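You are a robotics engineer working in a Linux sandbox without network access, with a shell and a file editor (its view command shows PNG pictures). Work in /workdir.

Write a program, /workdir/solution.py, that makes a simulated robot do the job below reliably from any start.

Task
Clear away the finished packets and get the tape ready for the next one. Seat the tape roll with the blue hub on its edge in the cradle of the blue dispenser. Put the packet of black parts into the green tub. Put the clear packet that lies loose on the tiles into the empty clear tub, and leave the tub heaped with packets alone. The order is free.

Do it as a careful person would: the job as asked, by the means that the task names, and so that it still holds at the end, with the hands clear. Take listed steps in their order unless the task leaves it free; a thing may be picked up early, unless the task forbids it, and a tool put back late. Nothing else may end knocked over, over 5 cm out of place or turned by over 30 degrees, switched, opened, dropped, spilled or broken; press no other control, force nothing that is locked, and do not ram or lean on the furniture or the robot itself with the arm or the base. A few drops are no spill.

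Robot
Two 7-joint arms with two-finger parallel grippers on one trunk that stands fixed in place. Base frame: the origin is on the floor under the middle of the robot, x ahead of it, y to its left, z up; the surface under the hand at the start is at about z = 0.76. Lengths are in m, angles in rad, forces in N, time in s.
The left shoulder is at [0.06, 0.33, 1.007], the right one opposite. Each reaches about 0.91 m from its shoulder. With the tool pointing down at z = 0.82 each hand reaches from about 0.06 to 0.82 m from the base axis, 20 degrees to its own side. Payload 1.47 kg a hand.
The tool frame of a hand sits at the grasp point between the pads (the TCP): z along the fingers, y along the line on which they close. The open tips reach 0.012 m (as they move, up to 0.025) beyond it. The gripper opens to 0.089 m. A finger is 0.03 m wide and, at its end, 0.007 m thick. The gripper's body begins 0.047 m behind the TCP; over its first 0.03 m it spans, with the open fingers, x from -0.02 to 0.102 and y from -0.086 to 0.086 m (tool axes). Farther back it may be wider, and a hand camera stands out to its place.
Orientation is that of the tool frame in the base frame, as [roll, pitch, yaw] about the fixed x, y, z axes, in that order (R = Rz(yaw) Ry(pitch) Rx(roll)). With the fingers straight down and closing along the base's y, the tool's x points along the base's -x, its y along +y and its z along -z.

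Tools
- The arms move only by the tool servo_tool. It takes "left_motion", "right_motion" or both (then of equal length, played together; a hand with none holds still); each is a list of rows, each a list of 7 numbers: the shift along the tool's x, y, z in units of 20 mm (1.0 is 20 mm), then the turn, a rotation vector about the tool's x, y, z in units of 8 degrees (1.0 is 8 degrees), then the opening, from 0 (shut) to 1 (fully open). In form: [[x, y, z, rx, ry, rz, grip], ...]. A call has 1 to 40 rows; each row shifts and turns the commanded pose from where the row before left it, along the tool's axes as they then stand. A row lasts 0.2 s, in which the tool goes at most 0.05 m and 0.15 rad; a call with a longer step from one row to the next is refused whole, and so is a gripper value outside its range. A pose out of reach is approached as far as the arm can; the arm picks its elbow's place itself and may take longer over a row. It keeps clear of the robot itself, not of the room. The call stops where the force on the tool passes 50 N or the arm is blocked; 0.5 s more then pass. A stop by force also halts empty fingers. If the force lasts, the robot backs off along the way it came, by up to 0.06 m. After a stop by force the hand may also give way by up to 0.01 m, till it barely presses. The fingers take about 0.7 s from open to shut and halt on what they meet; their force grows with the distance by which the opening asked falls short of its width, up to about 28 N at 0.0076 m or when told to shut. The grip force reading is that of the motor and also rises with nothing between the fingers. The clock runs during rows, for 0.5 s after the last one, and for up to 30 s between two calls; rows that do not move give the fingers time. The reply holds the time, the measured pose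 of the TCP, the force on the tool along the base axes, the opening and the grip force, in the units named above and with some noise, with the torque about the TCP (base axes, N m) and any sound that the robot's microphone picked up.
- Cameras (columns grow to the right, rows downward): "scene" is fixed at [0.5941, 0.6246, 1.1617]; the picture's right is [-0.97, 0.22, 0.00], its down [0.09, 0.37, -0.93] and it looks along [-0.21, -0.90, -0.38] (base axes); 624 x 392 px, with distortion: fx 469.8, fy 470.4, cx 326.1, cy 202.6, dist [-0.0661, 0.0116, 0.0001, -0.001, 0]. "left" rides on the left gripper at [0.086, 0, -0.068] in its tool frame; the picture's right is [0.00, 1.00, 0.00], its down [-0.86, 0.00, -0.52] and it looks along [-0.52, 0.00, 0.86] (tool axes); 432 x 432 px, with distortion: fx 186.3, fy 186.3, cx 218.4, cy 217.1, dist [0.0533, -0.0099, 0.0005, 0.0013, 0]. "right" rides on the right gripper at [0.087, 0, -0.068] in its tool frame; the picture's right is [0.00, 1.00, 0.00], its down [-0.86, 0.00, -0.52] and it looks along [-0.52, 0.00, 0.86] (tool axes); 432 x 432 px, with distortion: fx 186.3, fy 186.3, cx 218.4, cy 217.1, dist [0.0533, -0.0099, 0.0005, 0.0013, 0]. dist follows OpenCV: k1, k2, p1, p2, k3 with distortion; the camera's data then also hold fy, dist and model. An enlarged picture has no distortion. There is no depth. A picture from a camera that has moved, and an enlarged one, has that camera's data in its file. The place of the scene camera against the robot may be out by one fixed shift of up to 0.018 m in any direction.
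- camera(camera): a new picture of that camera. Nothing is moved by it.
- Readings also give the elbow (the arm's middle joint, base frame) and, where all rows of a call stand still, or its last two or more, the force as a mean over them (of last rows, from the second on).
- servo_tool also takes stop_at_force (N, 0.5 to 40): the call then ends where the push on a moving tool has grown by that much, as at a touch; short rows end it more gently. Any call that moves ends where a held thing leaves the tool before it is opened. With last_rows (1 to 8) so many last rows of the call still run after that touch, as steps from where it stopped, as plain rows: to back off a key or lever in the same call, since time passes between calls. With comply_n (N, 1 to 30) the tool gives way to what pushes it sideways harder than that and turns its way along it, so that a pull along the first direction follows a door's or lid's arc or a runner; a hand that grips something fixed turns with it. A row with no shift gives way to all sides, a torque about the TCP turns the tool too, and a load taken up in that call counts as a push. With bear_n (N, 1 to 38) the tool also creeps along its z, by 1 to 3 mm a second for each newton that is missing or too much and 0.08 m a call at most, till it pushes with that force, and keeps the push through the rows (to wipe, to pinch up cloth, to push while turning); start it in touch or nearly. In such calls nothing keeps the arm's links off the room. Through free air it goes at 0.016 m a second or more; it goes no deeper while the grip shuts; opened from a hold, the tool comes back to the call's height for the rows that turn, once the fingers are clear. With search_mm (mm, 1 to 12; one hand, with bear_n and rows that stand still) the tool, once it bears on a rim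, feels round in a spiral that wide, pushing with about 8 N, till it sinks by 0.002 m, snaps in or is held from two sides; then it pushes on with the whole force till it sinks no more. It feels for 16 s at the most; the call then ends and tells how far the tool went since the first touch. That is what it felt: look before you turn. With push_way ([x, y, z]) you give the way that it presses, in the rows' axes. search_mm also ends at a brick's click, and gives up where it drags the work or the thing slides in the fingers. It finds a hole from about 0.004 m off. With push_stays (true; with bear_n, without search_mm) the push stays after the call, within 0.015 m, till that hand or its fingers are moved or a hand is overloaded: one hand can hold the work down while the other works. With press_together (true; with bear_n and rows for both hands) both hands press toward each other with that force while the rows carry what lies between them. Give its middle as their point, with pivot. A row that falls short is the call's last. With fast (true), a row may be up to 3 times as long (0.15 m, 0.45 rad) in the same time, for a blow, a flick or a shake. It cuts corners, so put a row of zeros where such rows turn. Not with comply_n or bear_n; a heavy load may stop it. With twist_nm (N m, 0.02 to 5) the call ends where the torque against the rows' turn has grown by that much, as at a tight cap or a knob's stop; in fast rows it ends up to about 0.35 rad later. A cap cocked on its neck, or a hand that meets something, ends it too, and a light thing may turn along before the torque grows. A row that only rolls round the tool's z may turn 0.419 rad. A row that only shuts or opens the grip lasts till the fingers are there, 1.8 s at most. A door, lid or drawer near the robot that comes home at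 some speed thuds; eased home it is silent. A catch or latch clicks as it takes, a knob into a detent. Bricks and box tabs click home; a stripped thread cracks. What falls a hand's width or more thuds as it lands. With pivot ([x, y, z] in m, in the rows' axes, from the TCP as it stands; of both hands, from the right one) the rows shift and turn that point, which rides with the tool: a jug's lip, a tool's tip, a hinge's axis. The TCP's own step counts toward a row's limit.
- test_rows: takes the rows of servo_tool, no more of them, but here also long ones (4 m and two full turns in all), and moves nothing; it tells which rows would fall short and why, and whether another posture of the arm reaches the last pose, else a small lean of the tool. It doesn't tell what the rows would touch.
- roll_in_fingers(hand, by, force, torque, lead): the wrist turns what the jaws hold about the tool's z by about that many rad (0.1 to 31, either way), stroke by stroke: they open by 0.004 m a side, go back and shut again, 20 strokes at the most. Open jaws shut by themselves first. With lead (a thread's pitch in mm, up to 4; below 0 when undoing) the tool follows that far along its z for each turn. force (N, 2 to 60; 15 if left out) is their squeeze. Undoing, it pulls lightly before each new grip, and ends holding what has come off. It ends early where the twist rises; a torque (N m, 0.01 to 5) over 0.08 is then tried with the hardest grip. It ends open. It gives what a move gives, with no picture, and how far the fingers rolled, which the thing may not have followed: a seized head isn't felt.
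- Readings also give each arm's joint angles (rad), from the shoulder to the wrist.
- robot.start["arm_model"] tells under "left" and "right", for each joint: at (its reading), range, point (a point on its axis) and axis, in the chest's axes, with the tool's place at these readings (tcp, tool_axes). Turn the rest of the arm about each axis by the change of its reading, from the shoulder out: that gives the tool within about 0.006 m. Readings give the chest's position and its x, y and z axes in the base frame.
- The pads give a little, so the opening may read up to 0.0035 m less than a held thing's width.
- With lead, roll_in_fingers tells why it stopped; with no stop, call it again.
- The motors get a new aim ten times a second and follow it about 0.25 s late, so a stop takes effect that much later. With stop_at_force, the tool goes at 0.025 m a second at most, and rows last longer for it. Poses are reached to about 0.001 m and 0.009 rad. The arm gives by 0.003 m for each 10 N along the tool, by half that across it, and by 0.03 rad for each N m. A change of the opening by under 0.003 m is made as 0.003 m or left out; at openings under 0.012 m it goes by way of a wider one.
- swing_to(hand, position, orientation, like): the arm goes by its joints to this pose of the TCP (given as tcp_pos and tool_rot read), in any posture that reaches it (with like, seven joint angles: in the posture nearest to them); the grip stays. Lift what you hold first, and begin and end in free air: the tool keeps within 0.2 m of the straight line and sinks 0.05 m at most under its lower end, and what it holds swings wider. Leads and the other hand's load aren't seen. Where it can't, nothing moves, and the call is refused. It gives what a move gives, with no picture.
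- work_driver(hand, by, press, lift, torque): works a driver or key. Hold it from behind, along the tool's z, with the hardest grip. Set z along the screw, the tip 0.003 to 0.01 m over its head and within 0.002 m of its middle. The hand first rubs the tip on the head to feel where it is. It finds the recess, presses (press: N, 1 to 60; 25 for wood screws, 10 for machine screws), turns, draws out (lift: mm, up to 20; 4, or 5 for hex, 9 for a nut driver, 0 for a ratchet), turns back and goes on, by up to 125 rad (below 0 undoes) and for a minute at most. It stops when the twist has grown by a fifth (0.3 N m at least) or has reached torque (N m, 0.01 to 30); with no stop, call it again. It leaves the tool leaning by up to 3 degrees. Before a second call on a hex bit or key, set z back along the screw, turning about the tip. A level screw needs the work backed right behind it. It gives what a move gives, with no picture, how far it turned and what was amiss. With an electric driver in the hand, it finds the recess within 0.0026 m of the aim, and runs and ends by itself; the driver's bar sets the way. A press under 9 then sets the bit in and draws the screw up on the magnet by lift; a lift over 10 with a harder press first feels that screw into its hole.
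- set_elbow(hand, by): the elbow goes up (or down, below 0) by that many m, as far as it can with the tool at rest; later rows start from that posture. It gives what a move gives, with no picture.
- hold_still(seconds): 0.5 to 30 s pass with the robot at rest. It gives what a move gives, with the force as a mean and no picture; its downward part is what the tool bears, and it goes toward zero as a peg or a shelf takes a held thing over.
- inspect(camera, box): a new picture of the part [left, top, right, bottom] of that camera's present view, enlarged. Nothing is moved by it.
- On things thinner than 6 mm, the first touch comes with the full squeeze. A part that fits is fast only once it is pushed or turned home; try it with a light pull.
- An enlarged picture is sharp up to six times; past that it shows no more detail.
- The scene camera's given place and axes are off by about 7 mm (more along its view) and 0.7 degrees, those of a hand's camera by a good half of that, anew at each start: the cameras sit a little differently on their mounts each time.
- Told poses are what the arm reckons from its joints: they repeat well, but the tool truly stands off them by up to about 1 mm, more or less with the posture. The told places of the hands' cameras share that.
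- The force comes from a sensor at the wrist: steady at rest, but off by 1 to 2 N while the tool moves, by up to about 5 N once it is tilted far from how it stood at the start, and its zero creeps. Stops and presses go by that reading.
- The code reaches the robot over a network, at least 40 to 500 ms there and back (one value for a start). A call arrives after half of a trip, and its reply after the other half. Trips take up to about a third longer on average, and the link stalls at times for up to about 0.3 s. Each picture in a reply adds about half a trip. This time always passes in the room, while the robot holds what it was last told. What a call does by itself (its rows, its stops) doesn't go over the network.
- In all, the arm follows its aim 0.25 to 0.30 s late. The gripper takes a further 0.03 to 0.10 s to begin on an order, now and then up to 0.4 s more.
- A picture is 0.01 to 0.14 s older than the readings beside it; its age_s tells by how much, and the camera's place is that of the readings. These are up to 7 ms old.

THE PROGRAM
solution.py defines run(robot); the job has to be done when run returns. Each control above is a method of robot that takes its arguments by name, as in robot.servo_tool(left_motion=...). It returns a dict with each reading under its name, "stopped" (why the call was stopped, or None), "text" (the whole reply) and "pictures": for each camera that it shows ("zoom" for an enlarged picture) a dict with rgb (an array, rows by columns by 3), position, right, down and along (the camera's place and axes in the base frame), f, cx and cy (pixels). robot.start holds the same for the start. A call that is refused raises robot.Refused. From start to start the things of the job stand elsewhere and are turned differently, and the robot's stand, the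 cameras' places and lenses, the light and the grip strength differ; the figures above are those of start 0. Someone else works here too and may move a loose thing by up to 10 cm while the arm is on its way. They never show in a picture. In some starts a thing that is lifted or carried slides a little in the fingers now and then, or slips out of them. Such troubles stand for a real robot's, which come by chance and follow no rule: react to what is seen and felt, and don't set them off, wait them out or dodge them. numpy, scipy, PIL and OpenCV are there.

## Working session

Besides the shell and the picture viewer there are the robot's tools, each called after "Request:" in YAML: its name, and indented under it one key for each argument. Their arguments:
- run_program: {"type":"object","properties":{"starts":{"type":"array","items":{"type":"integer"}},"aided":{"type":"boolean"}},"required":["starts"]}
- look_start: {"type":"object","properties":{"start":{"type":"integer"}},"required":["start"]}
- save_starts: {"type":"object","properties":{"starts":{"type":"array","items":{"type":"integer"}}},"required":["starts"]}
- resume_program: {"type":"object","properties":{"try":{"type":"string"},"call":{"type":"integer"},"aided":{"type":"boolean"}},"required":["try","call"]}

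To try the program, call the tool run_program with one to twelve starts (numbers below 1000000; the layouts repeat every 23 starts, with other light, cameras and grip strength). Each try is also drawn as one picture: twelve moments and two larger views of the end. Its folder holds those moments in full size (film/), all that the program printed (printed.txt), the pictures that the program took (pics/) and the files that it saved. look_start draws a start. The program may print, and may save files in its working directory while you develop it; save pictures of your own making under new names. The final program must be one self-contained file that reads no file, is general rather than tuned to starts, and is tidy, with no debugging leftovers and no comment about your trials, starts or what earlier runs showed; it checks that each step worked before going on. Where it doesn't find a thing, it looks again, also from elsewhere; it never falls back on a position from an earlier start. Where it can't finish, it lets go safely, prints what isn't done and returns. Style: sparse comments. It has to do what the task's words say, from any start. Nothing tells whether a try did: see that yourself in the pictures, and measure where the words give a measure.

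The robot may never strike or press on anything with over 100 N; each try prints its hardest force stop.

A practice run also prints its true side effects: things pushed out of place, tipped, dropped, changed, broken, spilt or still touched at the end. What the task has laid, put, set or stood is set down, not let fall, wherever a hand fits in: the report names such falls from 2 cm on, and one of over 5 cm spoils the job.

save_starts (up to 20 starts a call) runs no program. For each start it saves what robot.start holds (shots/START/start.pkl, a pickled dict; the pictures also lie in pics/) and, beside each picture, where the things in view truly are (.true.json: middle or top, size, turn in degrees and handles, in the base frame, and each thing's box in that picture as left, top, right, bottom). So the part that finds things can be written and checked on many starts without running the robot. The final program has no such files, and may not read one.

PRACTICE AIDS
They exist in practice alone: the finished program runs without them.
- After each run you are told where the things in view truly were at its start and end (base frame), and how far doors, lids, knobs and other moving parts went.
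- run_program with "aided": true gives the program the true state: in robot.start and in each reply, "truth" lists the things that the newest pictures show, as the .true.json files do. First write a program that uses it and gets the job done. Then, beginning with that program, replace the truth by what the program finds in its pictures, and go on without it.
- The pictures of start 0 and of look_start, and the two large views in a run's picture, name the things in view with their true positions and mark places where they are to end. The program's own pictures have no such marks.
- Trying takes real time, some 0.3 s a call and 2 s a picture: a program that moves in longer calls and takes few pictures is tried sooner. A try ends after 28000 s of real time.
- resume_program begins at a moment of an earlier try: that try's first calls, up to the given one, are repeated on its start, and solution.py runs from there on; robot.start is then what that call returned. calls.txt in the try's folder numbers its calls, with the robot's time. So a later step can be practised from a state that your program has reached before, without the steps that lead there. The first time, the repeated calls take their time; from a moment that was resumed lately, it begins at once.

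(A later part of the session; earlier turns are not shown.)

```bash
cd /workdir/dev && cat p3_flat.py p3_solid.py
```

```text
# ---------------------------------------------------------------- finding packets and tubs

def ramp(value, low, high):
    return np.clip((value - low) / (high - low), 0, 1)


def tints(rgb):
    """Lightness, yellowness and greenness in log units, in which shade changes only the first."""
    r, g, b = np.moveaxis(np.log(rgb + 5), -1, 0)
    return np.dstack([(r + g + b) / 3, (r + g) / 2 - b, g - (r + b) / 2]).astype(np.float32)


def front_edge(view):
    """The x from which on the tiles begin; nearer by, the robot's dark stand could pass for a packet."""
    grid = Grid([STAND_EDGE + 0.07, view.camera.p[1]], 0.25, 0.004)
    rgb, seen = view.from_above(grid, TABLE)
    light = np.ma.median(np.ma.array(tints(rgb)[..., 0], mask=~seen), axis=0).filled(np.nan)
    step = np.nan_to_num(np.convolve(light, [0.25] * 4 + [0] + [-0.25] * 4, "same")) * (abs(grid.x - grid.x.mean()) < 0.07)
    return grid.x[step.argmax()] + 0.008 if step.max() > 0.15 else STAND_EDGE


def against_tiles(tint, seen, cell):
    """The tints less those of the bare tiles round about."""
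    bright = seen & (tint[..., 0] > np.percentile(tint[seen][:, 0], 70) - 0.35)
    overall = np.array([np.percentile(tint[bright][:, k], q) for k, q in enumerate((60, 35, 40))], np.float32)
    tiles, window = overall, (int(0.12 / cell) | 1,) * 2
    for slack in (0.035, 0.022, 0.018):
        off = tint - tiles
        bare = seen & (off[..., 0] > -10 * slack) & (off[..., 1] < slack) & (off[..., 1] > -0.12)
        sums = np.dstack([tint, np.ones_like(tint[..., 0])]) * bare[..., None]
        sums = cv2.blur(cv2.blur(sums, window), window)
        tiles = (sums[..., :3] + 0.01 * overall) / (sums[..., 3:] + 0.01)
    return tint - tiles


def materials(view, grid, z, scene=()):
    """How much each cell of a level plane looks like each kind of surface, from 0 to 1, and where it is seen."""
    rgb, seen = view.from_above(grid, z, scene)
    over_table = seen & (grid.x > view.arm.front) & (grid.x < FAR_EDGE)
    if over_table.sum() * grid.cell ** 2 < 0.005:
        return None, seen
    tint = against_tiles(tints(cv2.GaussianBlur(rgb, (0, 0), 0.8)), over_table, grid.cell)
    light, yellow, green = np.moveaxis(tint, -1, 0)
    green = ramp(green - 0.5 * np.maximum(yellow, 0), 0.1, 0.25)
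    plain = over_table * (1 - green) * ramp(yellow, -0.45, -0.25)
    grey = plain * ramp(-yellow, -0.12, -0.06)
    return {
        "green": green,
        "black": grey * ramp(-light, 0.45, 0.85),
        "smoky": grey * ramp(-light, 0.1, 0.25),
        "film": plain * ramp(yellow, 0.05, 0.1),
        "steel": plain * ramp(yellow, 0.02, 0.06) * ramp(-light, 0.15, 0.4),
        "amber": plain * ramp(yellow, 0.17, 0.26),
        "clear": plain * ramp(yellow, 0.008, 0.04) * ramp(-yellow, -0.19, -0.12) * ramp(light, -0.6, -0.35),
    }, seen


class Boxes:
    """Means of the materials over boxes that lie, at one heading, about every cell of a grid."""

    def __init__(self, maps, seen, grid, yaw):
        self.maps, self.cell, self.n = maps, grid.cell, grid.n
        self.warp = cv2.getRotationMatrix2D(((grid.n - 1) / 2,) * 2, np.degrees(yaw), 1)
        self.pad = int(0.11 / grid.cell)
        self.seen = seen.astype(np.float32)
        self.sums = {}

    def total(self, name, x0, x1, y0, y1):
        if name not in self.sums:
            image = cv2.warpAffine(self.seen * self.maps.get(name, 1), self.warp, (self.n, self.n))
            self.sums[name] = cv2.integral(np.pad(image, self.pad), sdepth=cv2.CV_32F)
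        x0, x1, y0, y1 = (self.pad + int(round(v / self.cell + 0.5)) for v in (x0, x1, y0, y1))
        s, n = self.sums[name], self.n
        strip = s[y1:y1 + n] - s[y0:y0 + n]
        return (strip[:, x1:x1 + n] - strip[:, x0:x0 + n]) / ((x1 - x0) * (y1 - y0))

    def mean(self, name, box, unseen):
        share = self.total("seen", *box)
        fill = np.maximum(0.4 - share, 0)
        return (self.total(name, *box) + unseen * fill) / (share + fill)

    def inside(self, name, length, width):
        return self.mean(name, (-length / 2, length / 2, -width / 2, width / 2), 0)

    def sides(self, name, length, width, start, end, unseen):
        """Four strips along a rectangle's sides, from start to end outside it."""
        a, b = length / 2, width / 2
        u, v = a - 0.012, b - 0.012
        strips = [(a + start, a + end, -v, v), (-a - end, -a - start, -v, v),
                  (-u, u, b + start, b + end), (-u, u, -b - end, -b - start)]
        return np.array([self.mean(name, strip, unseen) for strip in strips])

    def outline(self, name, length, width, band, gap=0.0):
        steps = (self.sides(name, length, width, -band - gap, -gap, 0.5)
                 - self.sides(name, length, width, gap, band + gap, 0.25))
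        return 0.75 * steps.mean(0) + 0.25 * steps.min(0)


def like_black_packet(b):
    around = b.sides("black", 0.11, 0.06, 0.004, 0.02, 0.3)
    core = 0.5 * b.inside("black", 0.08, 0.02) + 0.5 * b.inside("black", 0.085, 0.045) - around.max(0)
    return core * (0.8 + 0.5 * b.outline("smoky", 0.128, 0.074, 0.012))


def like_clear_packet(b):
    around = b.sides("film", 0.118, 0.056, 0.004, 0.018, 0.3)
    body = b.inside("film", 0.115, 0.052) - 0.6 * around.mean(0) - 0.4 * around.max(0)
    heaped = ramp(b.inside("amber", 0.115, 0.052), 0.04, 0.14)
    return body * (1 - heaped) * (0.4 + 0.6 * ramp(b.inside("steel", 0.08, 0.03), 0.1, 0.5))


def like_green_tub(b):
    return b.outline("green", 0.162, 0.162, 0.012)


def like_clear_tub(b):
    return (b.outline("clear", 0.169, 0.123, 0.011, 0.002) * ramp(b.inside("clear", 0.14, 0.095), 0.1, 0.35)
            - 1.5 * b.inside("amber", 0.15, 0.10))


# Scoring function, height of the outline, turn after which it looks the same.
LOOKS = {
    "black packet": (like_black_packet, 0.012, np.pi),
    "clear packet": (like_clear_packet, 0.007, np.pi),
    "green tub": (like_green_tub, 0.053, np.pi / 2),
    "clear tub": (like_clear_tub, 0.029, np.pi),
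}


def spot(name, view, scene, near, radius):
    """The best match for a packet or tub within the radius, as (score, place)."""
    judge, height, period = LOOKS[name]
    grid = Grid(near, radius + 0.11, 0.002 if radius < 0.25 else 0.0035)
    maps, seen = materials(view, grid, TABLE + height, scene)
    if maps is None:
        return 0.0, None
    rows, columns = np.indices(seen.shape) - (grid.n - 1) / 2
    allowed = np.hypot(rows, columns) * grid.cell <= radius

    def best_at(yaw):
        boxes = Boxes(maps, seen, grid, yaw)
        _, score, _, cell = cv2.minMaxLoc(judge(boxes) * allowed)
        return score, Place.upright(grid.point(*cv2.invertAffineTransform(boxes.warp) @ [*cell, 1]), yaw)

    _, rough = max(map(best_at, np.arange(0, period, np.pi / 18)), key=lambda found: found[0])
    return max(map(best_at, rough.yaw + np.linspace(-0.12, 0.12, 7)), key=lambda found: found[0])


def holds_packet(name, tub, view):
    grid = Grid(tub.p, 0.2, 0.002)
    maps, seen = materials(view, grid, TABLE + 0.01)
    floor = seen & (abs(tub.local(grid.points())[:, :2]) < [0.045, 0.035]).all(1).reshape(seen.shape)
    material, least = ("black", 0.08) if name == "green tub" else ("film", 0.22)
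    return floor.any() and maps[material][floor].mean() > least


# ---------------------------------------------------------------- measuring the roll and the dispenser

BLUE, NOTHING, TAPE = 0, 1, 2


class Slab:
    """An outline in a thing's x-z plane, drawn out along its y."""

    def __init__(self, outline, y0, y1, paint=BLUE):
        x, z = np.array(outline, float).T
        self.caps = np.array([np.c_[x, np.full(len(x), y), z] for y in (y0, y1)])
        self.middle, self.paint = (y0 + y1) / 2, paint
        self.convex = cv2.isContourConvex(np.c_[x, z].astype(np.float32) * 1000)

    def edge_points(self, spacing=0.003):
        ends = [(cap[k - 1], cap[k]) for cap in self.caps for k in range(len(cap))] + list(zip(*self.caps))
        rows = []
        for a, b in ends:
            count = int(np.linalg.norm(b - a) / spacing) + 1
            rows += [[*(a + (b - a) * (k + 0.5) / count), *unit(b - a)] for k in range(count)]
        return rows

    def draw(self, image, view, place, scale):
        uv = (view.project(place.world(self.caps.reshape(-1, 3))) + 0.5) * scale - 0.5
        uv = np.round(uv * 16).astype(np.int32)
        if self.convex:
            faces = [cv2.convexHull(uv)]
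        else:
            a, b = np.split(uv, 2)
            faces = [a, b, *np.stack([a, b, np.roll(b, 1, 0), np.roll(a, 1, 0)], 1)]
        for face in faces:
            cv2.fillPoly(image, [face], self.paint, shift=4)


def disc(radius, y0, y1, paint=BLUE, corners=64):
    angles = np.linspace(0, 2 * np.pi, corners, endpoint=False)
    return Slab(radius * np.c_[np.cos(angles), np.sin(angles)], y0, y1, paint)


WALL = np.array([(-111.4, 0), (-115.9, 50), (-111.4, 71.2), (-95, 71.9), (-65, 52), (-57, 50.3), (-49, 51.3),
                 (-16.3, 62.5), (-4.8, 64.7), (-4.8, 54), (4.8, 54), (4.8, 64.7), (13.6, 63.2), (30.3, 58.1),
                 (49.4, 36.4), (53.2, 0)]) / 1000
BODY = np.array([(-111.4, 0), (-115.1, 50), (-112, 73.7), (-99, 73), (-95, 69), (-65, 50), (-45, 48), (-43, 10),
                 (47, 10), (48, 25), (51.8, 24.2), (52, 0)]) / 1000
TAPE_HALF, AXLE_RADIUS, WALL_IN, WALL_OUT = 0.007, 0.0034, 0.0148, 0.028
MODELS = {
    "dispenser": [Slab(WALL, -WALL_OUT, -WALL_IN), Slab(BODY, -WALL_IN, WALL_IN), Slab(WALL, WALL_IN, WALL_OUT)],
    "roll": [disc(AXLE_RADIUS, -AXLE_HALF, -HUB_HALF, corners=16), disc(HUB_RADIUS, -HUB_HALF, -TAPE_HALF),
             disc(ROLL_RADIUS, -TAPE_HALF, TAPE_HALF, TAPE),
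             disc(HUB_RADIUS, TAPE_HALF, HUB_HALF), disc(AXLE_RADIUS, HUB_HALF, AXLE_HALF, corners=16)],
}
EDGES = {name: np.array([row for slab in slabs for row in slab.edge_points()]) for name, slabs in MODELS.items()}
# How far a fit may take each of a thing's three shifts and three turns from the guess.
PLAY = {"dispenser": [0.02, 0.02, 1e-6, 1e-6, 1e-6, 0.2], "roll": [0.02, 0.02, 0.02, 0.3, 1e-6, 0.3]}
MOUNT_PLAY = [0.004, 0.004, 0.004, 0.007, 0.007, 0.007]


def solids(places):
    return {name: places[name] for name in MODELS if name in places}


def render(view, scene, scale=1):
    """The paint that each pixel should show."""
    image = np.full(view.size[::-1] * scale, NOTHING, np.uint8)
    eye = view.camera.p
    for name in sorted(scene):
        side = scene[name].local(eye)[1]
        for slab in sorted(MODELS[name], key=lambda s: -abs(s.middle - side)):
            slab.draw(image, view, scene[name], scale)
    if len(scene) == 2:
        eye_side, roll_side = scene["dispenser"].local(np.array([eye, scene["roll"].p]))[:, 1]
        for slab in MODELS["dispenser"][::2]:
            if (slab.middle - eye_side) * (slab.middle - roll_side) < 0:
                slab.draw(image, view, scene["dispenser"], scale)
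    return image


def tile_yellowness(view, middle):
    rgb, seen = view.from_above(Grid(middle, 0.25, 0.005), TABLE)
    light, yellow, _ = tints(rgb)[seen].T
    return np.median(yellow[light >= np.median(light)])


def paints(view):
    """The paint that each pixel does show, graded from BLUE through NOTHING to TAPE."""
    if view.paints is None:
        light, yellow, green = np.moveaxis(tints(cv2.GaussianBlur(view.rgb, (0, 0), 0.7)), -1, 0)
        yellow = yellow - view.arm.white
        view.paints = ramp(yellow, -0.2, -0.065) + ramp(yellow, 0.06, 0.2) * ramp(-green, -0.35, -0.25)
    return view.paints


def sample(image, uv, interpolation=cv2.INTER_LINEAR):
    uv = uv.astype(np.float32)
    return cv2.remap(image, uv[..., 0], uv[..., 1], interpolation, borderMode=cv2.BORDER_REPLICATE)


def match_outline(view, scene, name, reach):
    """Pairs points of a thing's outline with the edges found near them: points, normals, pixels, found."""
    place, edges = scene[name], EDGES[name]
    uv = view.project(place.world(edges[:, :3]))
    along = view.project(place.world(edges[:, :3] + 1e-4 * edges[:, 3:])) - uv
    normal = along[:, ::-1] * [1, -1] / (np.linalg.norm(along, axis=1, keepdims=True) + 1e-9)
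    beside = uv[:, None] + normal[:, None] * np.array([-0.6, 0.6, -3, 3])[:, None]
    drawn = sample(render(view, scene, 4), (beside + 0.5) * 4 - 0.5, cv2.INTER_NEAREST).astype(int)
    rise = np.sign(drawn[:, 1] - drawn[:, 0])
    keep = (rise != 0) & (drawn[:, :2] == drawn[:, 2:]).all(1) & ((uv > 5) & (uv < view.size - 6)).all(1)
    keep &= sample(view.unblocked(), beside, cv2.INTER_NEAREST).all(1)
    if not keep.any():
        return None
    uv, normal = uv[keep], normal[keep] * rise[keep, None]

    span = max(3, int(reach * view.f / view.in_camera(place.p)[0, 2]))
    offsets = np.arange(-span - 3, span + 4)
    profile = sample(paints(view), uv[:, None] + normal[:, None] * offsets[:, None])
    low, high = np.sort(drawn[keep, :2], axis=1).T[..., None]
    profile = (np.clip(profile, low, high) - low) / (high - low)
    step = (profile[:, 6:] + profile[:, 5:-1] + profile[:, 4:-2] - profile[:, 2:-4] - profile[:, 1:-5] - profile[:, :-6]) / 3
    pick = np.argmax(step * (1 - 0.3 * abs(offsets[3:-3]) / span), axis=1)
    found = step[np.arange(len(pick)), pick] > 0.35
    pixels = uv + normal * offsets[3:-3][pick, None]

    # The edge lies where the colours on its two sides are mixed half and half.
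    for _ in range(2):
        colours = sample(view.rgb, pixels[:, None] + normal[:, None] * np.arange(-3, 4)[:, None])
        change = colours[:, -1:] - colours[:, :1]
        mixed = ((colours - colours[:, :1]) * change).sum(2) / ((change ** 2).sum(2) + 1)
        pixels = pixels + normal * (3.5 - np.clip(mixed, 0, 1).sum(1, keepdims=True))
    return edges[keep, :3], normal, pixels, found


def fit(name, views, scene, play=None, calibrate=False):
    """Draws a thing's outline onto its edges in the views; gives the share that matches and its place."""
    arm, guess = views[0].arm, scene[name]
    mount_before = arm.mount
    sigma = np.array([*(play or PLAY[name]), *(MOUNT_PLAY if calibrate else [])])
    x = np.r_[np.zeros(6), arm.mount][:len(sigma)] / sigma

    def placed(x):
        if calibrate:
            arm.mount = (x * sigma)[6:]
        return guess.nudged(x * sigma)

    def misses(x):
        place = placed(x)
        return np.concatenate([((view.project(place.world(points)) - pixels) * normal).sum(1)
                               * view.in_camera(guess.p)[0, 2] / view.f
                               for view, (points, normal, pixels, _) in matches])

    exact = calibrate or arm.mount.any()
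    for reach in (0.012, 0.008, 0.005, 0.003, 0.002, 0.001)[:6 if exact else 4]:
        matches = [(view, match_outline(view, {**scene, name: placed(x)}, name, reach)) for view in views]
        matches = [pair for pair in matches if pair[1] is not None]
        if sum(len(match[0]) for _, match in matches) < 20:
            arm.mount = mount_before
            return 0.0, guess
        found = np.concatenate([match[3] for _, match in matches])
        for _ in range(4):
            miss = misses(x)
            J = np.array([misses(x + 0.01 * e) - miss for e in np.eye(len(x))]).T / 0.01
            weight = found / (1 + (miss / (0.3 * reach)) ** 2) ** 2 / 0.001 ** 2
            x = x - np.linalg.solve((J.T * weight) @ J + np.eye(len(x)), (J.T * weight) @ miss + x)
    share = np.sum(found & (abs(misses(x)) < (0.001 if exact else 0.0025))) / max(len(found), 80)
    return share, placed(x)


def best_of(scored):
    return max(scored, key=lambda pair: pair[0])


def guesses(name, view, pixel):
    yaws = np.arange(0, 2 * np.pi, np.pi / 8)
    if name == "dispenser":
        middle = view.on_plane(pixel, TABLE + 0.035)
        return [Place.upright(middle + 0.033 * heading(yaw), yaw) for yaw in yaws]
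    on_edge = [Place.upright(view.on_plane(pixel, TABLE + ROLL_RADIUS), yaw, TABLE + ROLL_RADIUS) for yaw in yaws[:8]]
    lying = at_height(view.on_plane(pixel, TABLE + 0.033), TABLE + AXLE_HALF)
    return on_edge + [Place(lying, turn(yaw * UP) @ turn([np.pi / 2 - 0.23, 0, 0])) for yaw in yaws[::2]]


def climb(score, place):
    """Slides and turns a place on the table for as long as its score grows."""
    best = score(place)
    for step in (0.012, 0.006, 0.003):
        moves = [sign * step * np.array(m) for m in ((1, 0, 0), (0, 1, 0), (0, 0, 15)) for sign in (-1, 1)]
        for _ in range(6):
            tried = [Place(place.p + [x, y, 0], turn(yaw * UP) @ place.R) for x, y, yaw in moves]
            scores = [score(p) for p in tried]
            if max(scores) <= best:
                break
            best, place = max(scores), tried[int(np.argmax(scores))]
    return best, place


def search(name, view, scene, near, radius):
    """Rough places for the roll or the dispenser among the blue patches of a view, as (score, place)."""
    free = view.clear_of({key: place for key, place in scene.items() if key != name}) > 0
    blue = np.maximum(1 - paints(view), 0) * free
    bridge = np.ones((int(0.025 * view.f / (view.camera.p[2] - TABLE)) | 1,) * 2, np.uint8)
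    count, labels = cv2.connectedComponents(cv2.dilate((blue > 0.5).astype(np.uint8), bridge))
    results = []
    for label in range(1, count):
        patch = blue * (labels == label)
        moments = cv2.moments(patch)
        pixel = np.array([moments["m10"], moments["m01"]]) / moments["m00"]
        middle = view.on_plane(pixel, TABLE + 0.04)
        area = moments["m00"] * (view.in_camera(middle)[0, 2] / view.f) ** 2
        if apart(middle, near) > radius or area < (0.004 if name == "dispenser" else 0.00012):
            continue

        def score(place):
            drawn = (render(view, {name: place}) == BLUE) & free
            return 2 * patch[drawn].sum() / (moments["m00"] + drawn.sum())

        results += [climb(score, place) for place in sorted(guesses(name, view, pixel), key=score)[-4:]]
    return sorted(results, key=lambda found: -found[0])


def find(name, view, places, near, radius):
    """The best match for a thing in a view, as (score, place)."""
    scene = solids(places)
    if name in LOOKS:
        return spot(name, view, scene, near, radius)
    starts = [place for _, place in search(name, view, scene, near, radius)[:6]]
    if name == "dispenser" and starts:
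        starts.append(starts[0].nudged([-0.064, 0, 0, 0, 0, np.pi]))
    if name in scene:
        starts.append(scene[name])
    if name == "roll" and "dispenser" in scene:
        starts.append(seat_in(scene["dispenser"]))
    return best_of([fit(name, [view], {**scene, name: start}) for start in starts] + [(0.0, None)])
```

```bash
cd /workdir/dev && cat p4_arm.py
```

```text
# ---------------------------------------------------------------- reach and clearance

def fingertip(width):
    """How far the tips reach beyond the TCP; the fingers swing forward as they shut."""
    return np.sqrt(0.055 ** 2 - (width / 2 - 0.009) ** 2) - 0.030


def stretch(side, pose):
    """Distance from the shoulder to the wrist; the arm is straight at 0.649."""
    z = pose.R[:, 2]
    to_flange = pose.p - 0.247 * z - SHOULDER[side]
    along = to_flange @ z
    return np.hypot(along, np.linalg.norm(to_flange - along * z) - 0.076)


def outward(side, p):
    return heading(bearing(p - SHOULDER[side]))


def within_reach(side, pose):
    while stretch(side, pose) > 0.641 and apart(pose.p, SHOULDER[side]) > 0.3:
        pose = pose.shifted(-0.002 * outward(side, pose.p))
    return pose


def easy_yaw(side, p):
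    """The yaw at which the last joint is in the middle of its range."""
    return bearing(p - SHOULDER[side]) + SIGN[side] * np.pi


def yaws_like(side, p, yaw, period):
    middle = easy_yaw(side, p)
    options = middle + wrap(yaw - middle, period) + period * np.arange(-12, 13)
    return options[abs(options - middle) < 2.9]


def lined_up(side, place, period=np.pi, skew=0.0):
    """Poses in line with a thing, upright or leaning to gain reach."""
    out, along = outward(side, place.p)[:2], heading(place.yaw + skew)[:2]
    leans = [np.zeros(2)] + [a * way for a in np.arange(0.04, 0.5, 0.04) for way in (out, along * np.sign(along @ out))]
    return [Pose(place.p, yaw, lean) for yaw in yaws_like(side, place.p, place.yaw + skew, period) for lean in leans]


@lru_cache
def hand_points(width):
    inner, tip = width / 2, fingertip(width)
    half = [(0.015, inner, tip), (0.015, inner + 0.007, tip), (0.015, inner + 0.014, 0.0), (0.015, inner + 0.024, -0.025),
            (0.02, inner + 0.042, -0.047), (0.038, 0.06, -0.075), (0.056, 0.015, -0.075)]
    points = [(sx * x, sy * y, z) for x, y, z in half for sx in (-1, 0, 1) for sy in (-1, 1)]
    return np.array(points + list(product((0.07, 0.086, 0.102), (-0.02, 0, 0.02), [-0.047])))


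def gap_to(name, place, points):
    q = place.local(np.atleast_2d(points))
    if name == "roll":
        out = np.c_[np.hypot(q[:, 0], q[:, 2]) - ROLL_RADIUS, abs(q[:, 1]) - AXLE_HALF]
    elif name == "dispenser":
        out = np.c_[abs(q[:, 0] + 0.031) - 0.085, abs(q[:, 1]) - WALL_OUT, q[:, 2] - np.interp(q[:, 0], *WALL[2:-2].T)]
    else:
        out = np.c_[abs(q[:, :2]), q[:, 2]] - np.multiply(SIZE[name], [0.5, 0.5, 1])
        if "tub" in name:
            out = np.c_[out, -0.012 - out[:, :2].max(1)]
    return (np.linalg.norm(np.maximum(out, 0), axis=1) + np.minimum(out.max(1), 0)).min()


def awkwardness(side, pose, width, obstacles):
    """Cost of working at a pose; from HOPELESS on it is ruled out."""
    reach = max(stretch(side, pose), stretch(side, pose.shifted(0.03 * UP)))
    if reach > 0.644:
        return 2 * HOPELESS + reach
    points = pose.p + hand_points(width) @ pose.R.T
    gap = min([gap_to(name, place, points) for name, place in obstacles.items()]
              + [np.hypot(*(points - shoulder)[:, :2].T).min() - 0.095 for shoulder in SHOULDER.values()])
    return (HOPELESS * (gap < 0.001) + 200 * max(0, 0.018 - gap) + 40 * max(0, reach - 0.632)
            + 30 * max(0, points[:, 0].max() - 0.8) + 1.5 * max(0, abs(pose.yaw - easy_yaw(side, pose.p)) - 2.4)
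            + 12 * max(0, 0.42 - apart(pose.p, PARKING[OTHER[side]])))


def grazing(pose):
    """The pose at the height where the closing fingertips just clear the table."""
    lowest = min((hand_points(width) @ pose.R[2]).min() for width in (0.06, 0.03, 0.015))
    return pose.at(TABLE + 0.0015 - lowest)


# ---------------------------------------------------------------- arms

class Arm:
    def __init__(self, robot, side):
        self.robot, self.side = robot, side
        self.mount, self.white, self.front, self.opening = np.zeros(6), 0.0, 0.0, OPEN
        self.read(robot.start)
        self.lens = View(robot.start["pictures"][side], self)

    def read(self, reply):
        p = np.array(reply[f"{self.side}_tcp_pos"])
        R = Rotation.from_euler("xyz", reply[f"{self.side}_tool_rot"]).as_matrix()
        lean = R[:2, 2] / np.sinc(np.arccos(np.clip(-R[2, 2], -1, 1)) / np.pi)
        yaw = bearing(-turn([-lean[1], lean[0], 0]) @ R[:, 0])
        self.joints = reply[f"{self.side}_joint angles"]
        wound = easy_yaw(self.side, p) + SIGN[self.side] * self.joints[6]
        self.pose = Pose(p, wound + wrap(yaw - wound, 2 * np.pi), lean)
        self.width = reply[f"{self.side}_width"]

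    @property
    def tool(self):
        return Place(self.pose.p, self.pose.R)

    @property
    def holding(self):
        return self.opening == 0 and self.width > 0.001

    @property
    def parked(self):
        return np.linalg.norm(self.pose.p - PARKING[self.side]) < 0.03

    def rows(self, waypoints, step):
        rows, start = [], self.pose
        for goal in waypoints:
            angle = abs(goal.yaw - start.yaw) + np.linalg.norm(goal.lean - start.lean)
            count = int(max(np.linalg.norm(goal.p - start.p) / step, angle / 0.14)) + 1
            poses = [Pose(*(a + (b - a) * k / count for a, b in zip(start, goal))) for k in range(count + 1)]
            for a, b in zip(poses, poses[1:]):
                spin = Rotation.from_matrix(a.R.T @ b.R).as_rotvec() / np.radians(8)
                rows.append([*((b.p - a.p) @ a.R / 0.02).tolist(), *spin.tolist(), self.opening / OPEN])
            start = goal
        return rows

    def send(self, rows, **options):
        for first in range(0, len(rows), 40):
            try:
                reply = self.robot.servo_tool(**{f"{self.side}_motion": rows[first:first + 40]}, **options)
            except self.robot.Refused as refusal:
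                raise Setback(str(refusal))
            self.read(reply)
            if reply["stopped"]:
                return reply["stopped"]
        return None

    def move(self, *waypoints, step=0.04):
        stopped = self.send(self.rows(waypoints, step))
        if stopped:
            raise Setback(stopped)

    def feel(self, goal, force, step=0.003):
        """Goes toward the goal and ends at the first touch."""
        stopped = self.send(self.rows([goal], step), stop_at_force=force)
        if stopped and "left the tool" in stopped:
            raise Setback(stopped)

    def settle(self, goal, tolerance=0.002):
        for _ in range(3):
            if np.linalg.norm(self.pose.p - goal.p) + 0.08 * abs(self.pose.R - goal.R).max() < tolerance:
                return
            self.move(goal, step=0.02)
        if np.linalg.norm(self.pose.p - goal.p) > 0.004 or abs(self.pose.R - goal.R).max() > 0.04:
            raise Setback(f"the {self.side} hand falls short of its goal")

    def rise(self, height=CARRY):
        if self.pose.p[2] < height - 0.004:
            heights = np.linspace(self.pose.p[2], height, 4)[1:]
            self.move(*(within_reach(self.side, self.pose.at(z)) for z in heights), step=0.025)

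    def travel(self, goal, height=CARRY):
        """Goes over the things on the table, rising first and sinking last."""
        goal = within_reach(self.side, goal)
        if apart(goal.p, self.pose.p) < 0.03 and abs(goal.yaw - self.pose.yaw) < 0.3:
            height = min(height, self.pose.p[2])
        self.rise(height)
        above = [within_reach(self.side, goal.at(height))] if goal.p[2] < height - 0.004 else []
        self.move(*above, goal, step=0.012 if self.holding else 0.04)

    def elbow_up(self, pose):
        """Joint angles near the posture that leaves the joints most room."""
        sign = SIGN[self.side]
        return [-sign * bearing(pose.p - SHOULDER[self.side]), -0.26, 0, 1.9, 0, 1.5,
                sign * (pose.yaw - easy_yaw(self.side, pose.p))]

    def swing(self, goal):
        """Goes to a pose high over the table and ends with the elbow up."""
        self.rise(1.0)
        angles = Rotation.from_matrix(goal.R).as_euler("xyz").tolist()
        with suppress(self.robot.Refused):
            self.read(self.robot.swing_to(hand=self.side, position=goal.p.tolist(), orientation=angles,
                                          like=self.elbow_up(goal)))
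        if np.linalg.norm(self.pose.p - goal.p) > 0.02:
            self.travel(goal)

    def untwist(self):
        if not self.holding and abs(np.subtract(self.joints, self.elbow_up(self.pose))[[0, 1]]).max() > 1.4:
            self.swing(within_reach(self.side, Pose(at_height(self.pose.p, 1.05), self.pose.yaw)))

    def jaws(self, opening):
        self.opening = float(np.clip(opening, 0, OPEN))
        self.send([[0, 0, 0, 0, 0, 0, self.opening / OPEN]] * 3)

    def set_down(self, pose, force):
        """Lowers what is held till it touches, lets go and draws back."""
        self.travel(pose.shifted(0.035 * UP))
        self.settle(pose.shifted(0.035 * UP), 0.003)
        self.feel(pose.shifted(-0.015 * UP), force)
        self.move(self.pose.shifted(0.001 * UP))
        self.jaws(self.width + 0.022)
        back = UP if np.linalg.norm(pose.lean) < 0.6 else -pose.R[:, 2]
        self.move(within_reach(self.side, self.pose.shifted(0.05 * back)), step=0.02)
        self.rise()

    def park(self):
        p = PARKING[self.side]
        if not self.parked:
            self.swing(Pose(p, np.clip(self.pose.yaw, *(easy_yaw(self.side, p) + [-2.4, 2.4]))))
        if not self.front:
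            self.front = front_edge(self.look())

    def look(self, at=None, radius=None):
        """A picture from the hand's camera, enlarged about a point if one is given."""
        if at is None:
            return View(self.robot.camera(camera=self.side)["pictures"][self.side], self)
        lens = self.lens
        lens.tool = self.tool
        half = np.clip(radius * lens.f / max(lens.in_camera(at)[0, 2], 0.05), 36, 215)
        u, v = np.clip(lens.project(at)[0], half, lens.size - half)
        box = [int(u - half), int(v - half), int(u + half), int(v + half)]
        return View(self.robot.inspect(camera=self.side, box=box)["pictures"]["zoom"], self)
```

```bash
cd /workdir/dev && cat p5_job.py
```

```text
# ---------------------------------------------------------------- planning

Plan = namedtuple("Plan", "cost side pose opening")
ROLL_OPENING, AXLE_OPENING = 0.066, 0.036
AXLE_LEAN = np.radians(30)
PINCH, FINGER_CORNER = np.array([0, 0, 0.024]), np.array([0.012, 0, 0.025])


def cheapest(plans):
    return min(plans, key=lambda plan: plan.cost)


def askew(pose):
    """How far the line between the fingers is off level."""
    return abs(pose.R[2, 1])


def packet_grips(side, name, packet):
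    openings = (OPEN, 0.072, 0.056) if name == "clear packet" else (OPEN, 0.072)
    for skew, opening in product((0, -0.3, 0.3, -0.6, 0.6), openings):
        for pose in lined_up(side, packet, skew=skew):
            lean = np.linalg.norm(pose.lean)
            cost = 1.5 * abs(skew) + 2 * skew ** 2 + 25 * (OPEN - opening) + 3 * lean + 12 * lean ** 2 + 10 * askew(pose)
            yield Plan(cost, side, grazing(pose.placing(PINCH, packet.p)), opening)


def packet_drops(side, name, tub):
    """Ways to lay a packet, which lines up with the jaws that pinch it, along the middle of a tub."""
    for pose in lined_up(side, tub, LOOKS[name][2]):
        yield Plan(2 * np.linalg.norm(pose.lean) + askew(pose), side, grazing(pose.placing(PINCH, tub.p)), 0.03)


def roll_grips(side, roll):
    detour = 4 * (side == "left")
    if standing(roll):
        for pose in lined_up(side, roll):
            cost = detour + 2 * np.linalg.norm(pose.lean) + 15 * askew(pose)
            yield Plan(cost, side, pose.placing(AXLE_IN_HAND, roll.p), ROLL_OPENING)
        return
    # A roll on its side is taken by the axle, with the fingers slanted so that it can be stood up.
    axle = roll.R[:, 1] * np.sign(roll.R[2, 1])
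    tilt = np.arccos(min(axle[2], 1))
    follow = -axle[:2] * max(0, tilt - 0.28) / max(np.sin(tilt), 0.01)
    for yaw in yaws_like(side, roll.p, 0, np.pi / 12):
        pose = Pose(roll.p, yaw, AXLE_LEAN * heading(yaw)[:2] + follow)
        over_hub = roll.p + HUB_HALF * (UP if tilt < 0.28 else axle)
        yield Plan(detour, side, pose.placing(FINGER_CORNER, over_hub), AXLE_OPENING)


def gripped_by_faces(held):
    return abs(held.R[1, 1]) > 0.7


def roll_drops(seat, held):
    for yaw, lean in product(yaws_like("right", seat.p, seat.yaw, np.pi), np.arange(-0.48, 0.49, 0.04)):
        pose = Pose(seat.p, yaw, lean * heading(seat.yaw)[:2]).placing(held.p, seat.p)
        yield Plan(2 * abs(lean) + 10 * (stretch("right", pose.shifted(0.07 * UP)) > 0.641), "right", pose, 0.045)


def free_spots(places, room):
    """Points on the tiles with their cost, which grows where there is less than this room about them."""
    for x, y in product(np.arange(0.38, 0.65, 0.03), np.arange(-0.5, 0.2, 0.03)):
        p = np.array([x, y, TABLE + 0.01])
        gap = min(-0.01 if "tub" in name and apart(p, place.p) < 0.09 else gap_to(name, place, p)
                  for name, place in places.items())
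        if gap > 0.05:
            yield 60 * max(0, room - gap), at_height(p, TABLE)


# ---------------------------------------------------------------- the job

WORKPLACE = np.array([0.55, -0.1, TABLE])
# Pairs of viewpoints for the left and the right hand: x, y, z, yaw.
STATIONS = [((0.45, 0.12, 1.11, 0.1), (0.45, -0.25, 1.11, -0.1)),
            ((0.58, 0.08, 1.06, 3.0), (0.60, -0.25, 1.06, -3.0)),
            ((0.42, 0.00, 1.08, 1.4), (0.45, -0.38, 1.08, -1.4)),
            ((0.62, 0.18, 1.02, 0.0), (0.64, -0.20, 1.02, -0.3))]
ZOOM = {"dispenser": 0.115, "roll": 0.075}


class Job:
    def __init__(self, robot):
        self.arms = {side: Arm(robot, side) for side in SIGN}
        self.places = {}
        self.stations = cycle(STATIONS)
        self.failed_plans = []
        self.picked_with = None

    def use(self, side):
        self.arms[OTHER[side]].park()
        self.arms[side].untwist()
        return self.arms[side]

    def nearest(self, name):
        def effort(side):
            return max(apart(self.places[name].p, SHOULDER[side]), 0.6) + 0.03 * self.arms[side].parked

        return min(SIGN, key=effort)

    def choose(self, plans, ignore=(), places=None):
        obstacles = {name: place for name, place in (places or self.places).items() if name not in ignore}
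        best = Plan(np.inf, "right", None, OPEN)
        for plan in sorted(plans, key=lambda plan: plan.cost):
            if plan.cost >= best.cost:
                break
            cost = plan.cost + awkwardness(plan.side, plan.pose, plan.opening, obstacles)
            cost += 0.1 * abs(plan.pose.yaw - self.arms[plan.side].pose.yaw)
            cost += sum(1.5 for old in self.failed_plans if old.side == plan.side
                        and apart(old.pose.p, plan.pose.p) < 0.02 and abs(old.pose.yaw - plan.pose.yaw) < 0.15)
            best = cheapest([best, plan._replace(cost=cost)])
        return best

    # ---- looking

    def survey(self, wanted):
        for _ in STATIONS:
            if all(name in self.places for name in wanted):
                return
            views = []
            for side, (*p, yaw) in zip(SIGN, next(self.stations)):
                arm = self.use(side)
                arm.swing(Pose(np.array(p), yaw))
                views.append(arm.look())
                arm.white = tile_yellowness(views[-1], WORKPLACE)
            for name in LEAST:
                if name not in self.places:
                    score, place = best_of(find(name, view, self.places, WORKPLACE, 0.5) for view in views)
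                    if score >= (0.3 if name in MODELS else LEAST[name]):
                        self.places[name] = place
                        if name in MODELS:
                            with suppress(Setback):
                                self.examine(name, self.nearest(name))

    def require(self, name):
        self.survey([name])
        if name not in self.places:
            raise Setback(f"the {name} is nowhere to be seen")
        return self.places[name]

    def observe(self, arm, name, also=None, slack=0.0):
        """Takes a thing's place anew; gives how far that is from where it was thought to be, and the view."""
        before = self.places[name]
        middle = middle_of(name, before)
        for zoom in ([(middle, ZOOM[name]), ()] if name in ZOOM else [()]):
            view = arm.look(*zoom)
            score, place = find(name, view, {**self.places, **(also or {})}, middle, 0.15)
            if score >= LEAST[name]:
                moved = shift_between(name, before, place)
                if moved > slack:
                    self.places[name] = place
                return moved, view
        del self.places[name]
        raise Setback(f"the {name} is not where it was")

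    def examine(self, name, side, yaw=None):
        """Hovers over a thing till it is seen where it was thought to be."""
        arm = self.use(side)
        arm.opening = OPEN
        for _ in range(5):
            middle = middle_of(name, self.places[name])
            facing = np.clip(arm.pose.yaw if yaw is None else yaw, *(easy_yaw(side, middle) + [-2.8, 2.8]))
            arm.travel(Pose(at_height(middle + 0.03 * heading(facing), 0.96), facing), 0.935)
            moved, view = self.observe(arm, name)
            if moved < 0.02:
                return view
        raise Setback(f"the {name} doesn't stay put")

    def close_in(self, name, planner, heights):
        """Nears a thing stage by stage, starting over whenever it is seen elsewhere; gives the plan."""
        stage = 0
        for _ in range(12):
            plan = planner()
            if plan.cost >= HOPELESS and stage > 0:
                raise Setback(f"no hand can get at the {name}")
            if stage == len(heights):
                return plan
            arm = self.use(plan.side)
            if not arm.holding:
                arm.opening = plan.opening
            arm.travel(plan.pose.shifted(heights[stage] * UP), max(CARRY, plan.pose.p[2] + 0.075))
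            moved, _ = self.observe(arm, name)
            stage = stage + 1 if moved < 0.015 else 0
        raise Setback(f"the {name} doesn't stay put")

    def calibrate(self, side):
        """Looks at a thing from all round, which also shows how the hand's camera sits on its mount."""
        arm, name = self.arms[side], "dispenser" if side == "right" else "roll"
        if arm.mount.any():
            return
        self.require(name)
        views = [self.examine(name, side, SIGN[side] * yaw) for yaw in (0.4, 1.6, 3.0, 4.7)]
        share, place = fit(name, views, solids(self.places), calibrate=True)
        if share < 0.55:
            arm.mount = np.zeros(6)
            raise Setback(f"the views of the {name} don't agree")
        self.places[name] = place

    def is_done(self, name):
        goal = GOAL_OF[name]
        place = self.require(goal)
        if name != "roll":
            view = self.examine(goal, self.nearest(goal))
            filled = holds_packet(goal, self.places[goal], view)
            if filled:
                self.places[name] = self.places[goal]
            return filled
        if name not in self.places or apart(self.places[name].p, place.p) > 0.03:
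            return False
        self.examine(goal, "right", -0.5)
        self.observe(self.arms["right"], name)
        return shift_between(name, self.places[name], seat_in(self.places[goal])) < 0.0065

    # ---- picking up

    def pick(self, name, planner, heights, force):
        plan = self.close_in(name, planner, heights)
        arm, pose = self.use(plan.side), plan.pose
        arm.opening = plan.opening
        self.failed_plans.append(plan)
        arm.travel(pose.shifted(0.03 * UP))
        arm.settle(pose.shifted(0.03 * UP), 0.003)
        if name == "roll" and not standing(self.places[name]):
            arm.feel(pose.shifted(-0.008 * UP), force, 0.002)
            arm.move(arm.pose.shifted(0.001 * UP))
        else:
            arm.feel(pose, force, 0.01)
            if self.observe(arm, name)[0] > 0.022:
                self.failed_plans.pop()
                raise Setback(f"the {name} has moved")
        if arm.pose.p[2] > pose.p[2] + 0.012:
            raise Setback(f"the fingers met something above the {name}")
        arm.jaws(0)
        self.picked_with = arm.pose
        if not arm.holding:
            raise Setback(f"the fingers missed the {name}")
        self.failed_plans.pop()
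        return arm, arm.tool.relative(self.places.pop(name))

    # ---- packets

    def plan_packet(self, name, places=None):
        places = places or self.places
        plans = []
        for side in SIGN:
            grip = self.choose(packet_grips(side, name, places[name]), [name], places)
            drop = self.choose(packet_drops(side, GOAL_OF[name], places[GOAL_OF[name]]), [name])
            plans.append(grip._replace(cost=grip.cost + min(drop.cost, 4) + 0.5 * self.arms[side].parked))
        return cheapest(plans)

    def clear_away(self, name):
        tub = GOAL_OF[name]
        arm, _ = self.pick(name, lambda: self.plan_packet(name), (0.16, 0.065), 5)
        arm.rise()

        def planner():
            return self.choose(packet_drops(arm.side, tub, self.places[tub]))

        if planner().cost > 4:
            self.pass_on(arm, name)
            return
        plan = self.close_in(tub, planner, (0.13, 0.075))
        arm.set_down(plan.pose, 2.5)

    def pass_on(self, arm, name):
        """Lays the packet on the tiles where the other hand can take it."""
        other = SHOULDER[OTHER[arm.side]]
        plan = self.choose(Plan(cost + 8 * max(0, apart(p, other) - 0.55), arm.side, grazing(Pose(p, yaw)), OPEN)
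                           for cost, p in free_spots(self.places, 0.1) for yaw in yaws_like(arm.side, p, 0, np.pi / 2))
        arm.set_down(plan.pose, 2.5)
        self.places[name] = Place.upright(plan.pose.p, plan.pose.yaw)

    # ---- the roll

    def measure_held(self, arm, held):
        """The roll's place in the tool's frame, wherever it has slid in the fingers."""
        roll = arm.tool.absolute(held)
        scene = {**solids(self.places), "roll": roll}
        view = arm.look(roll.p, 0.065)
        slides = [arm.pose.R @ [x, 0, z] for x, z in ((0, 0), (0.012, 0), (-0.012, 0), (0, 0.012))]
        share, roll = best_of(fit("roll", [view], {**scene, "roll": roll._replace(p=roll.p + by)}) for by in slides)
        if share < 0.35:
            raise Setback("the roll isn't seen in the fingers")
        return arm.tool.relative(roll)

    def stand_up(self, arm, held):
        """Sets the roll on its edge where the right hand can take it from above."""
        lean = 0.0 if gripped_by_faces(held) else AXLE_LEAN - np.pi / 2

        def plans():
            for cost, p in free_spots(self.places, 0.13):
                cost += 10 * abs(apart(p, SHOULDER[arm.side]) - 0.48) + 30 * max(0, apart(p, SHOULDER["right"]) - 0.6)
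                for yaw in easy_yaw(arm.side, p) + np.arange(-1.0, 1.1, 0.5):
                    pose = Pose(p, yaw, lean * heading(yaw)[:2])
                    yield Plan(cost, arm.side, pose.placing(held.p, p + ROLL_RADIUS * UP), 0.03)

        plan = self.choose(plans())
        if plan.cost >= HOPELESS:
            raise Setback("there is no room to stand the roll up")
        pose, target = plan.pose, plan.pose.p + plan.pose.R @ held.p
        arm.travel(pose.shifted(0.06 * UP), 0.94)
        held = self.measure_held(arm, held)
        axle = pose.R @ held.R[:, 1]
        droop = np.arcsin(axle[2]) * (axle @ heading(pose.yaw))
        arm.set_down(pose._replace(lean=pose.lean - droop * heading(pose.yaw)[:2]).placing(held.p, target), 1.2)
        self.places["roll"] = Place.upright(target, bearing(axle) - np.pi / 2, target[2])

    def plan_seating(self, held):
        plan = self.choose(roll_drops(seat_in(self.places["dispenser"]), held), ["dispenser"])
        if plan.cost >= HOPELESS:
            raise Setback("the cradle is out of reach")
        return plan.pose

    def hover_over_cradle(self, arm, held):
        """From straight above the held roll hides much of the dispenser, so that view only shows a move."""
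        for _ in range(5):
            for back, slack in ((0.07, 0.003), (0.0, 0.007)):
                pose = self.plan_seating(held)
                arm.travel(pose.shifted(0.075 * UP - back * outward("right", pose.p)), pose.p[2] + 0.075)
                moved, _ = self.observe(arm, "dispenser", {"roll": arm.tool.absolute(held)}, slack)
            if moved <= slack:
                return
        raise Setback("the dispenser doesn't stay put")

    def insert(self, arm, held):
        for offset in (0, 0.002, -0.002, 0.004, -0.004):
            self.hover_over_cradle(arm, held)
            held = self.measure_held(arm, held)
            dispenser = self.places["dispenser"]
            pose = self.plan_seating(held).shifted(offset * dispenser.R[:, 0])
            arm.travel(pose.shifted(0.06 * UP))
            arm.settle(pose.shifted(0.06 * UP), 0.001)
            arm.feel(pose.shifted(0.025 * UP), 4, 0.005)
            if arm.pose.p[2] < pose.p[2] + 0.03:
                arm.settle(pose.shifted(0.025 * UP), 0.001)
                arm.feel(pose.shifted(-0.008 * UP), 4)
            if arm.pose.p[2] < pose.p[2] + 0.005:
                arm.jaws(0.045)
                arm.move(within_reach("right", arm.pose.shifted(0.05 * UP)), step=0.02)
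                self.places["roll"] = seat_in(dispenser)
                return
            arm.move(arm.pose.at(pose.p[2] + 0.06), step=0.02)
        raise Setback("the axle doesn't find the notches")

    def plan_roll(self):
        return self.choose([plan for side in SIGN for plan in roll_grips(side, self.places["roll"])], ["roll"])

    def seat_roll(self):
        self.calibrate("right")
        self.calibrate(self.plan_roll().side)
        arm, held = self.pick("roll", self.plan_roll, (0.125, 0.06), 2)
        arm.rise(arm.pose.p[2] + 0.08)
        if arm.side == "right" and gripped_by_faces(held):
            self.insert(arm, Place(held.p * [1, 0, 1], np.eye(3)))
        else:
            self.stand_up(arm, held)

    # ---- all of it

    def let_go(self):
        """Puts back whatever is still held and lifts the hands clear."""
        for arm in self.arms.values():
            with suppress(Setback):
                if arm.holding:
                    arm.set_down(self.picked_with, 2)
            with suppress(Setback):
                if arm.opening == 0 and not arm.holding:
                    arm.jaws(0.03)
                arm.rise(0.93)

    def blocked_by_roll(self, name):
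        if name == "roll" or not {name, GOAL_OF[name], "roll", "dispenser"} <= set(self.places):
            return False
        seated = {**self.places, "roll": seat_in(self.places["dispenser"])}
        return self.plan_packet(name).cost > self.plan_packet(name, seated).cost + 1

    def attend_to(self, name):
        """Takes one thing a step further and tells whether it is where it belongs."""
        if self.is_done(name):
            return True
        self.require(name)
        if name == "roll":
            self.seat_roll()
        else:
            self.clear_away(name)
        return self.is_done(name)

    def work(self):
        tries = dict.fromkeys(GOAL_OF, 0)
        with suppress(Setback):
            self.survey(LEAST)
            self.calibrate("right")
        # The second round makes sure that everything still holds.
        for _ in range(2):
            left = [name for name in GOAL_OF]
            while due := [name for name in left if tries[name] < 18]:
                name = min(due, key=lambda name: tries[name] // 3 + self.blocked_by_roll(name) / 2)
                try:
                    if self.attend_to(name):
                        left.remove(name)
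                        continue
                except Setback as setback:
                    print(f"{name}: {setback}")
                    self.let_go()
                tries[name] += 1
                if tries[name] % 3 == 0:
                    self.places.pop(name, None)
        for arm in self.arms.values():
            with suppress(Setback):
                arm.park()
        return left


def run(robot):
    left = Job(robot).work()
    for name in left:
        print(f"Not done: the {name} is not in the {GOAL_OF[name]}.")
    if not left:
        print("Done: both packets are in their tubs and the roll is seated.")
```

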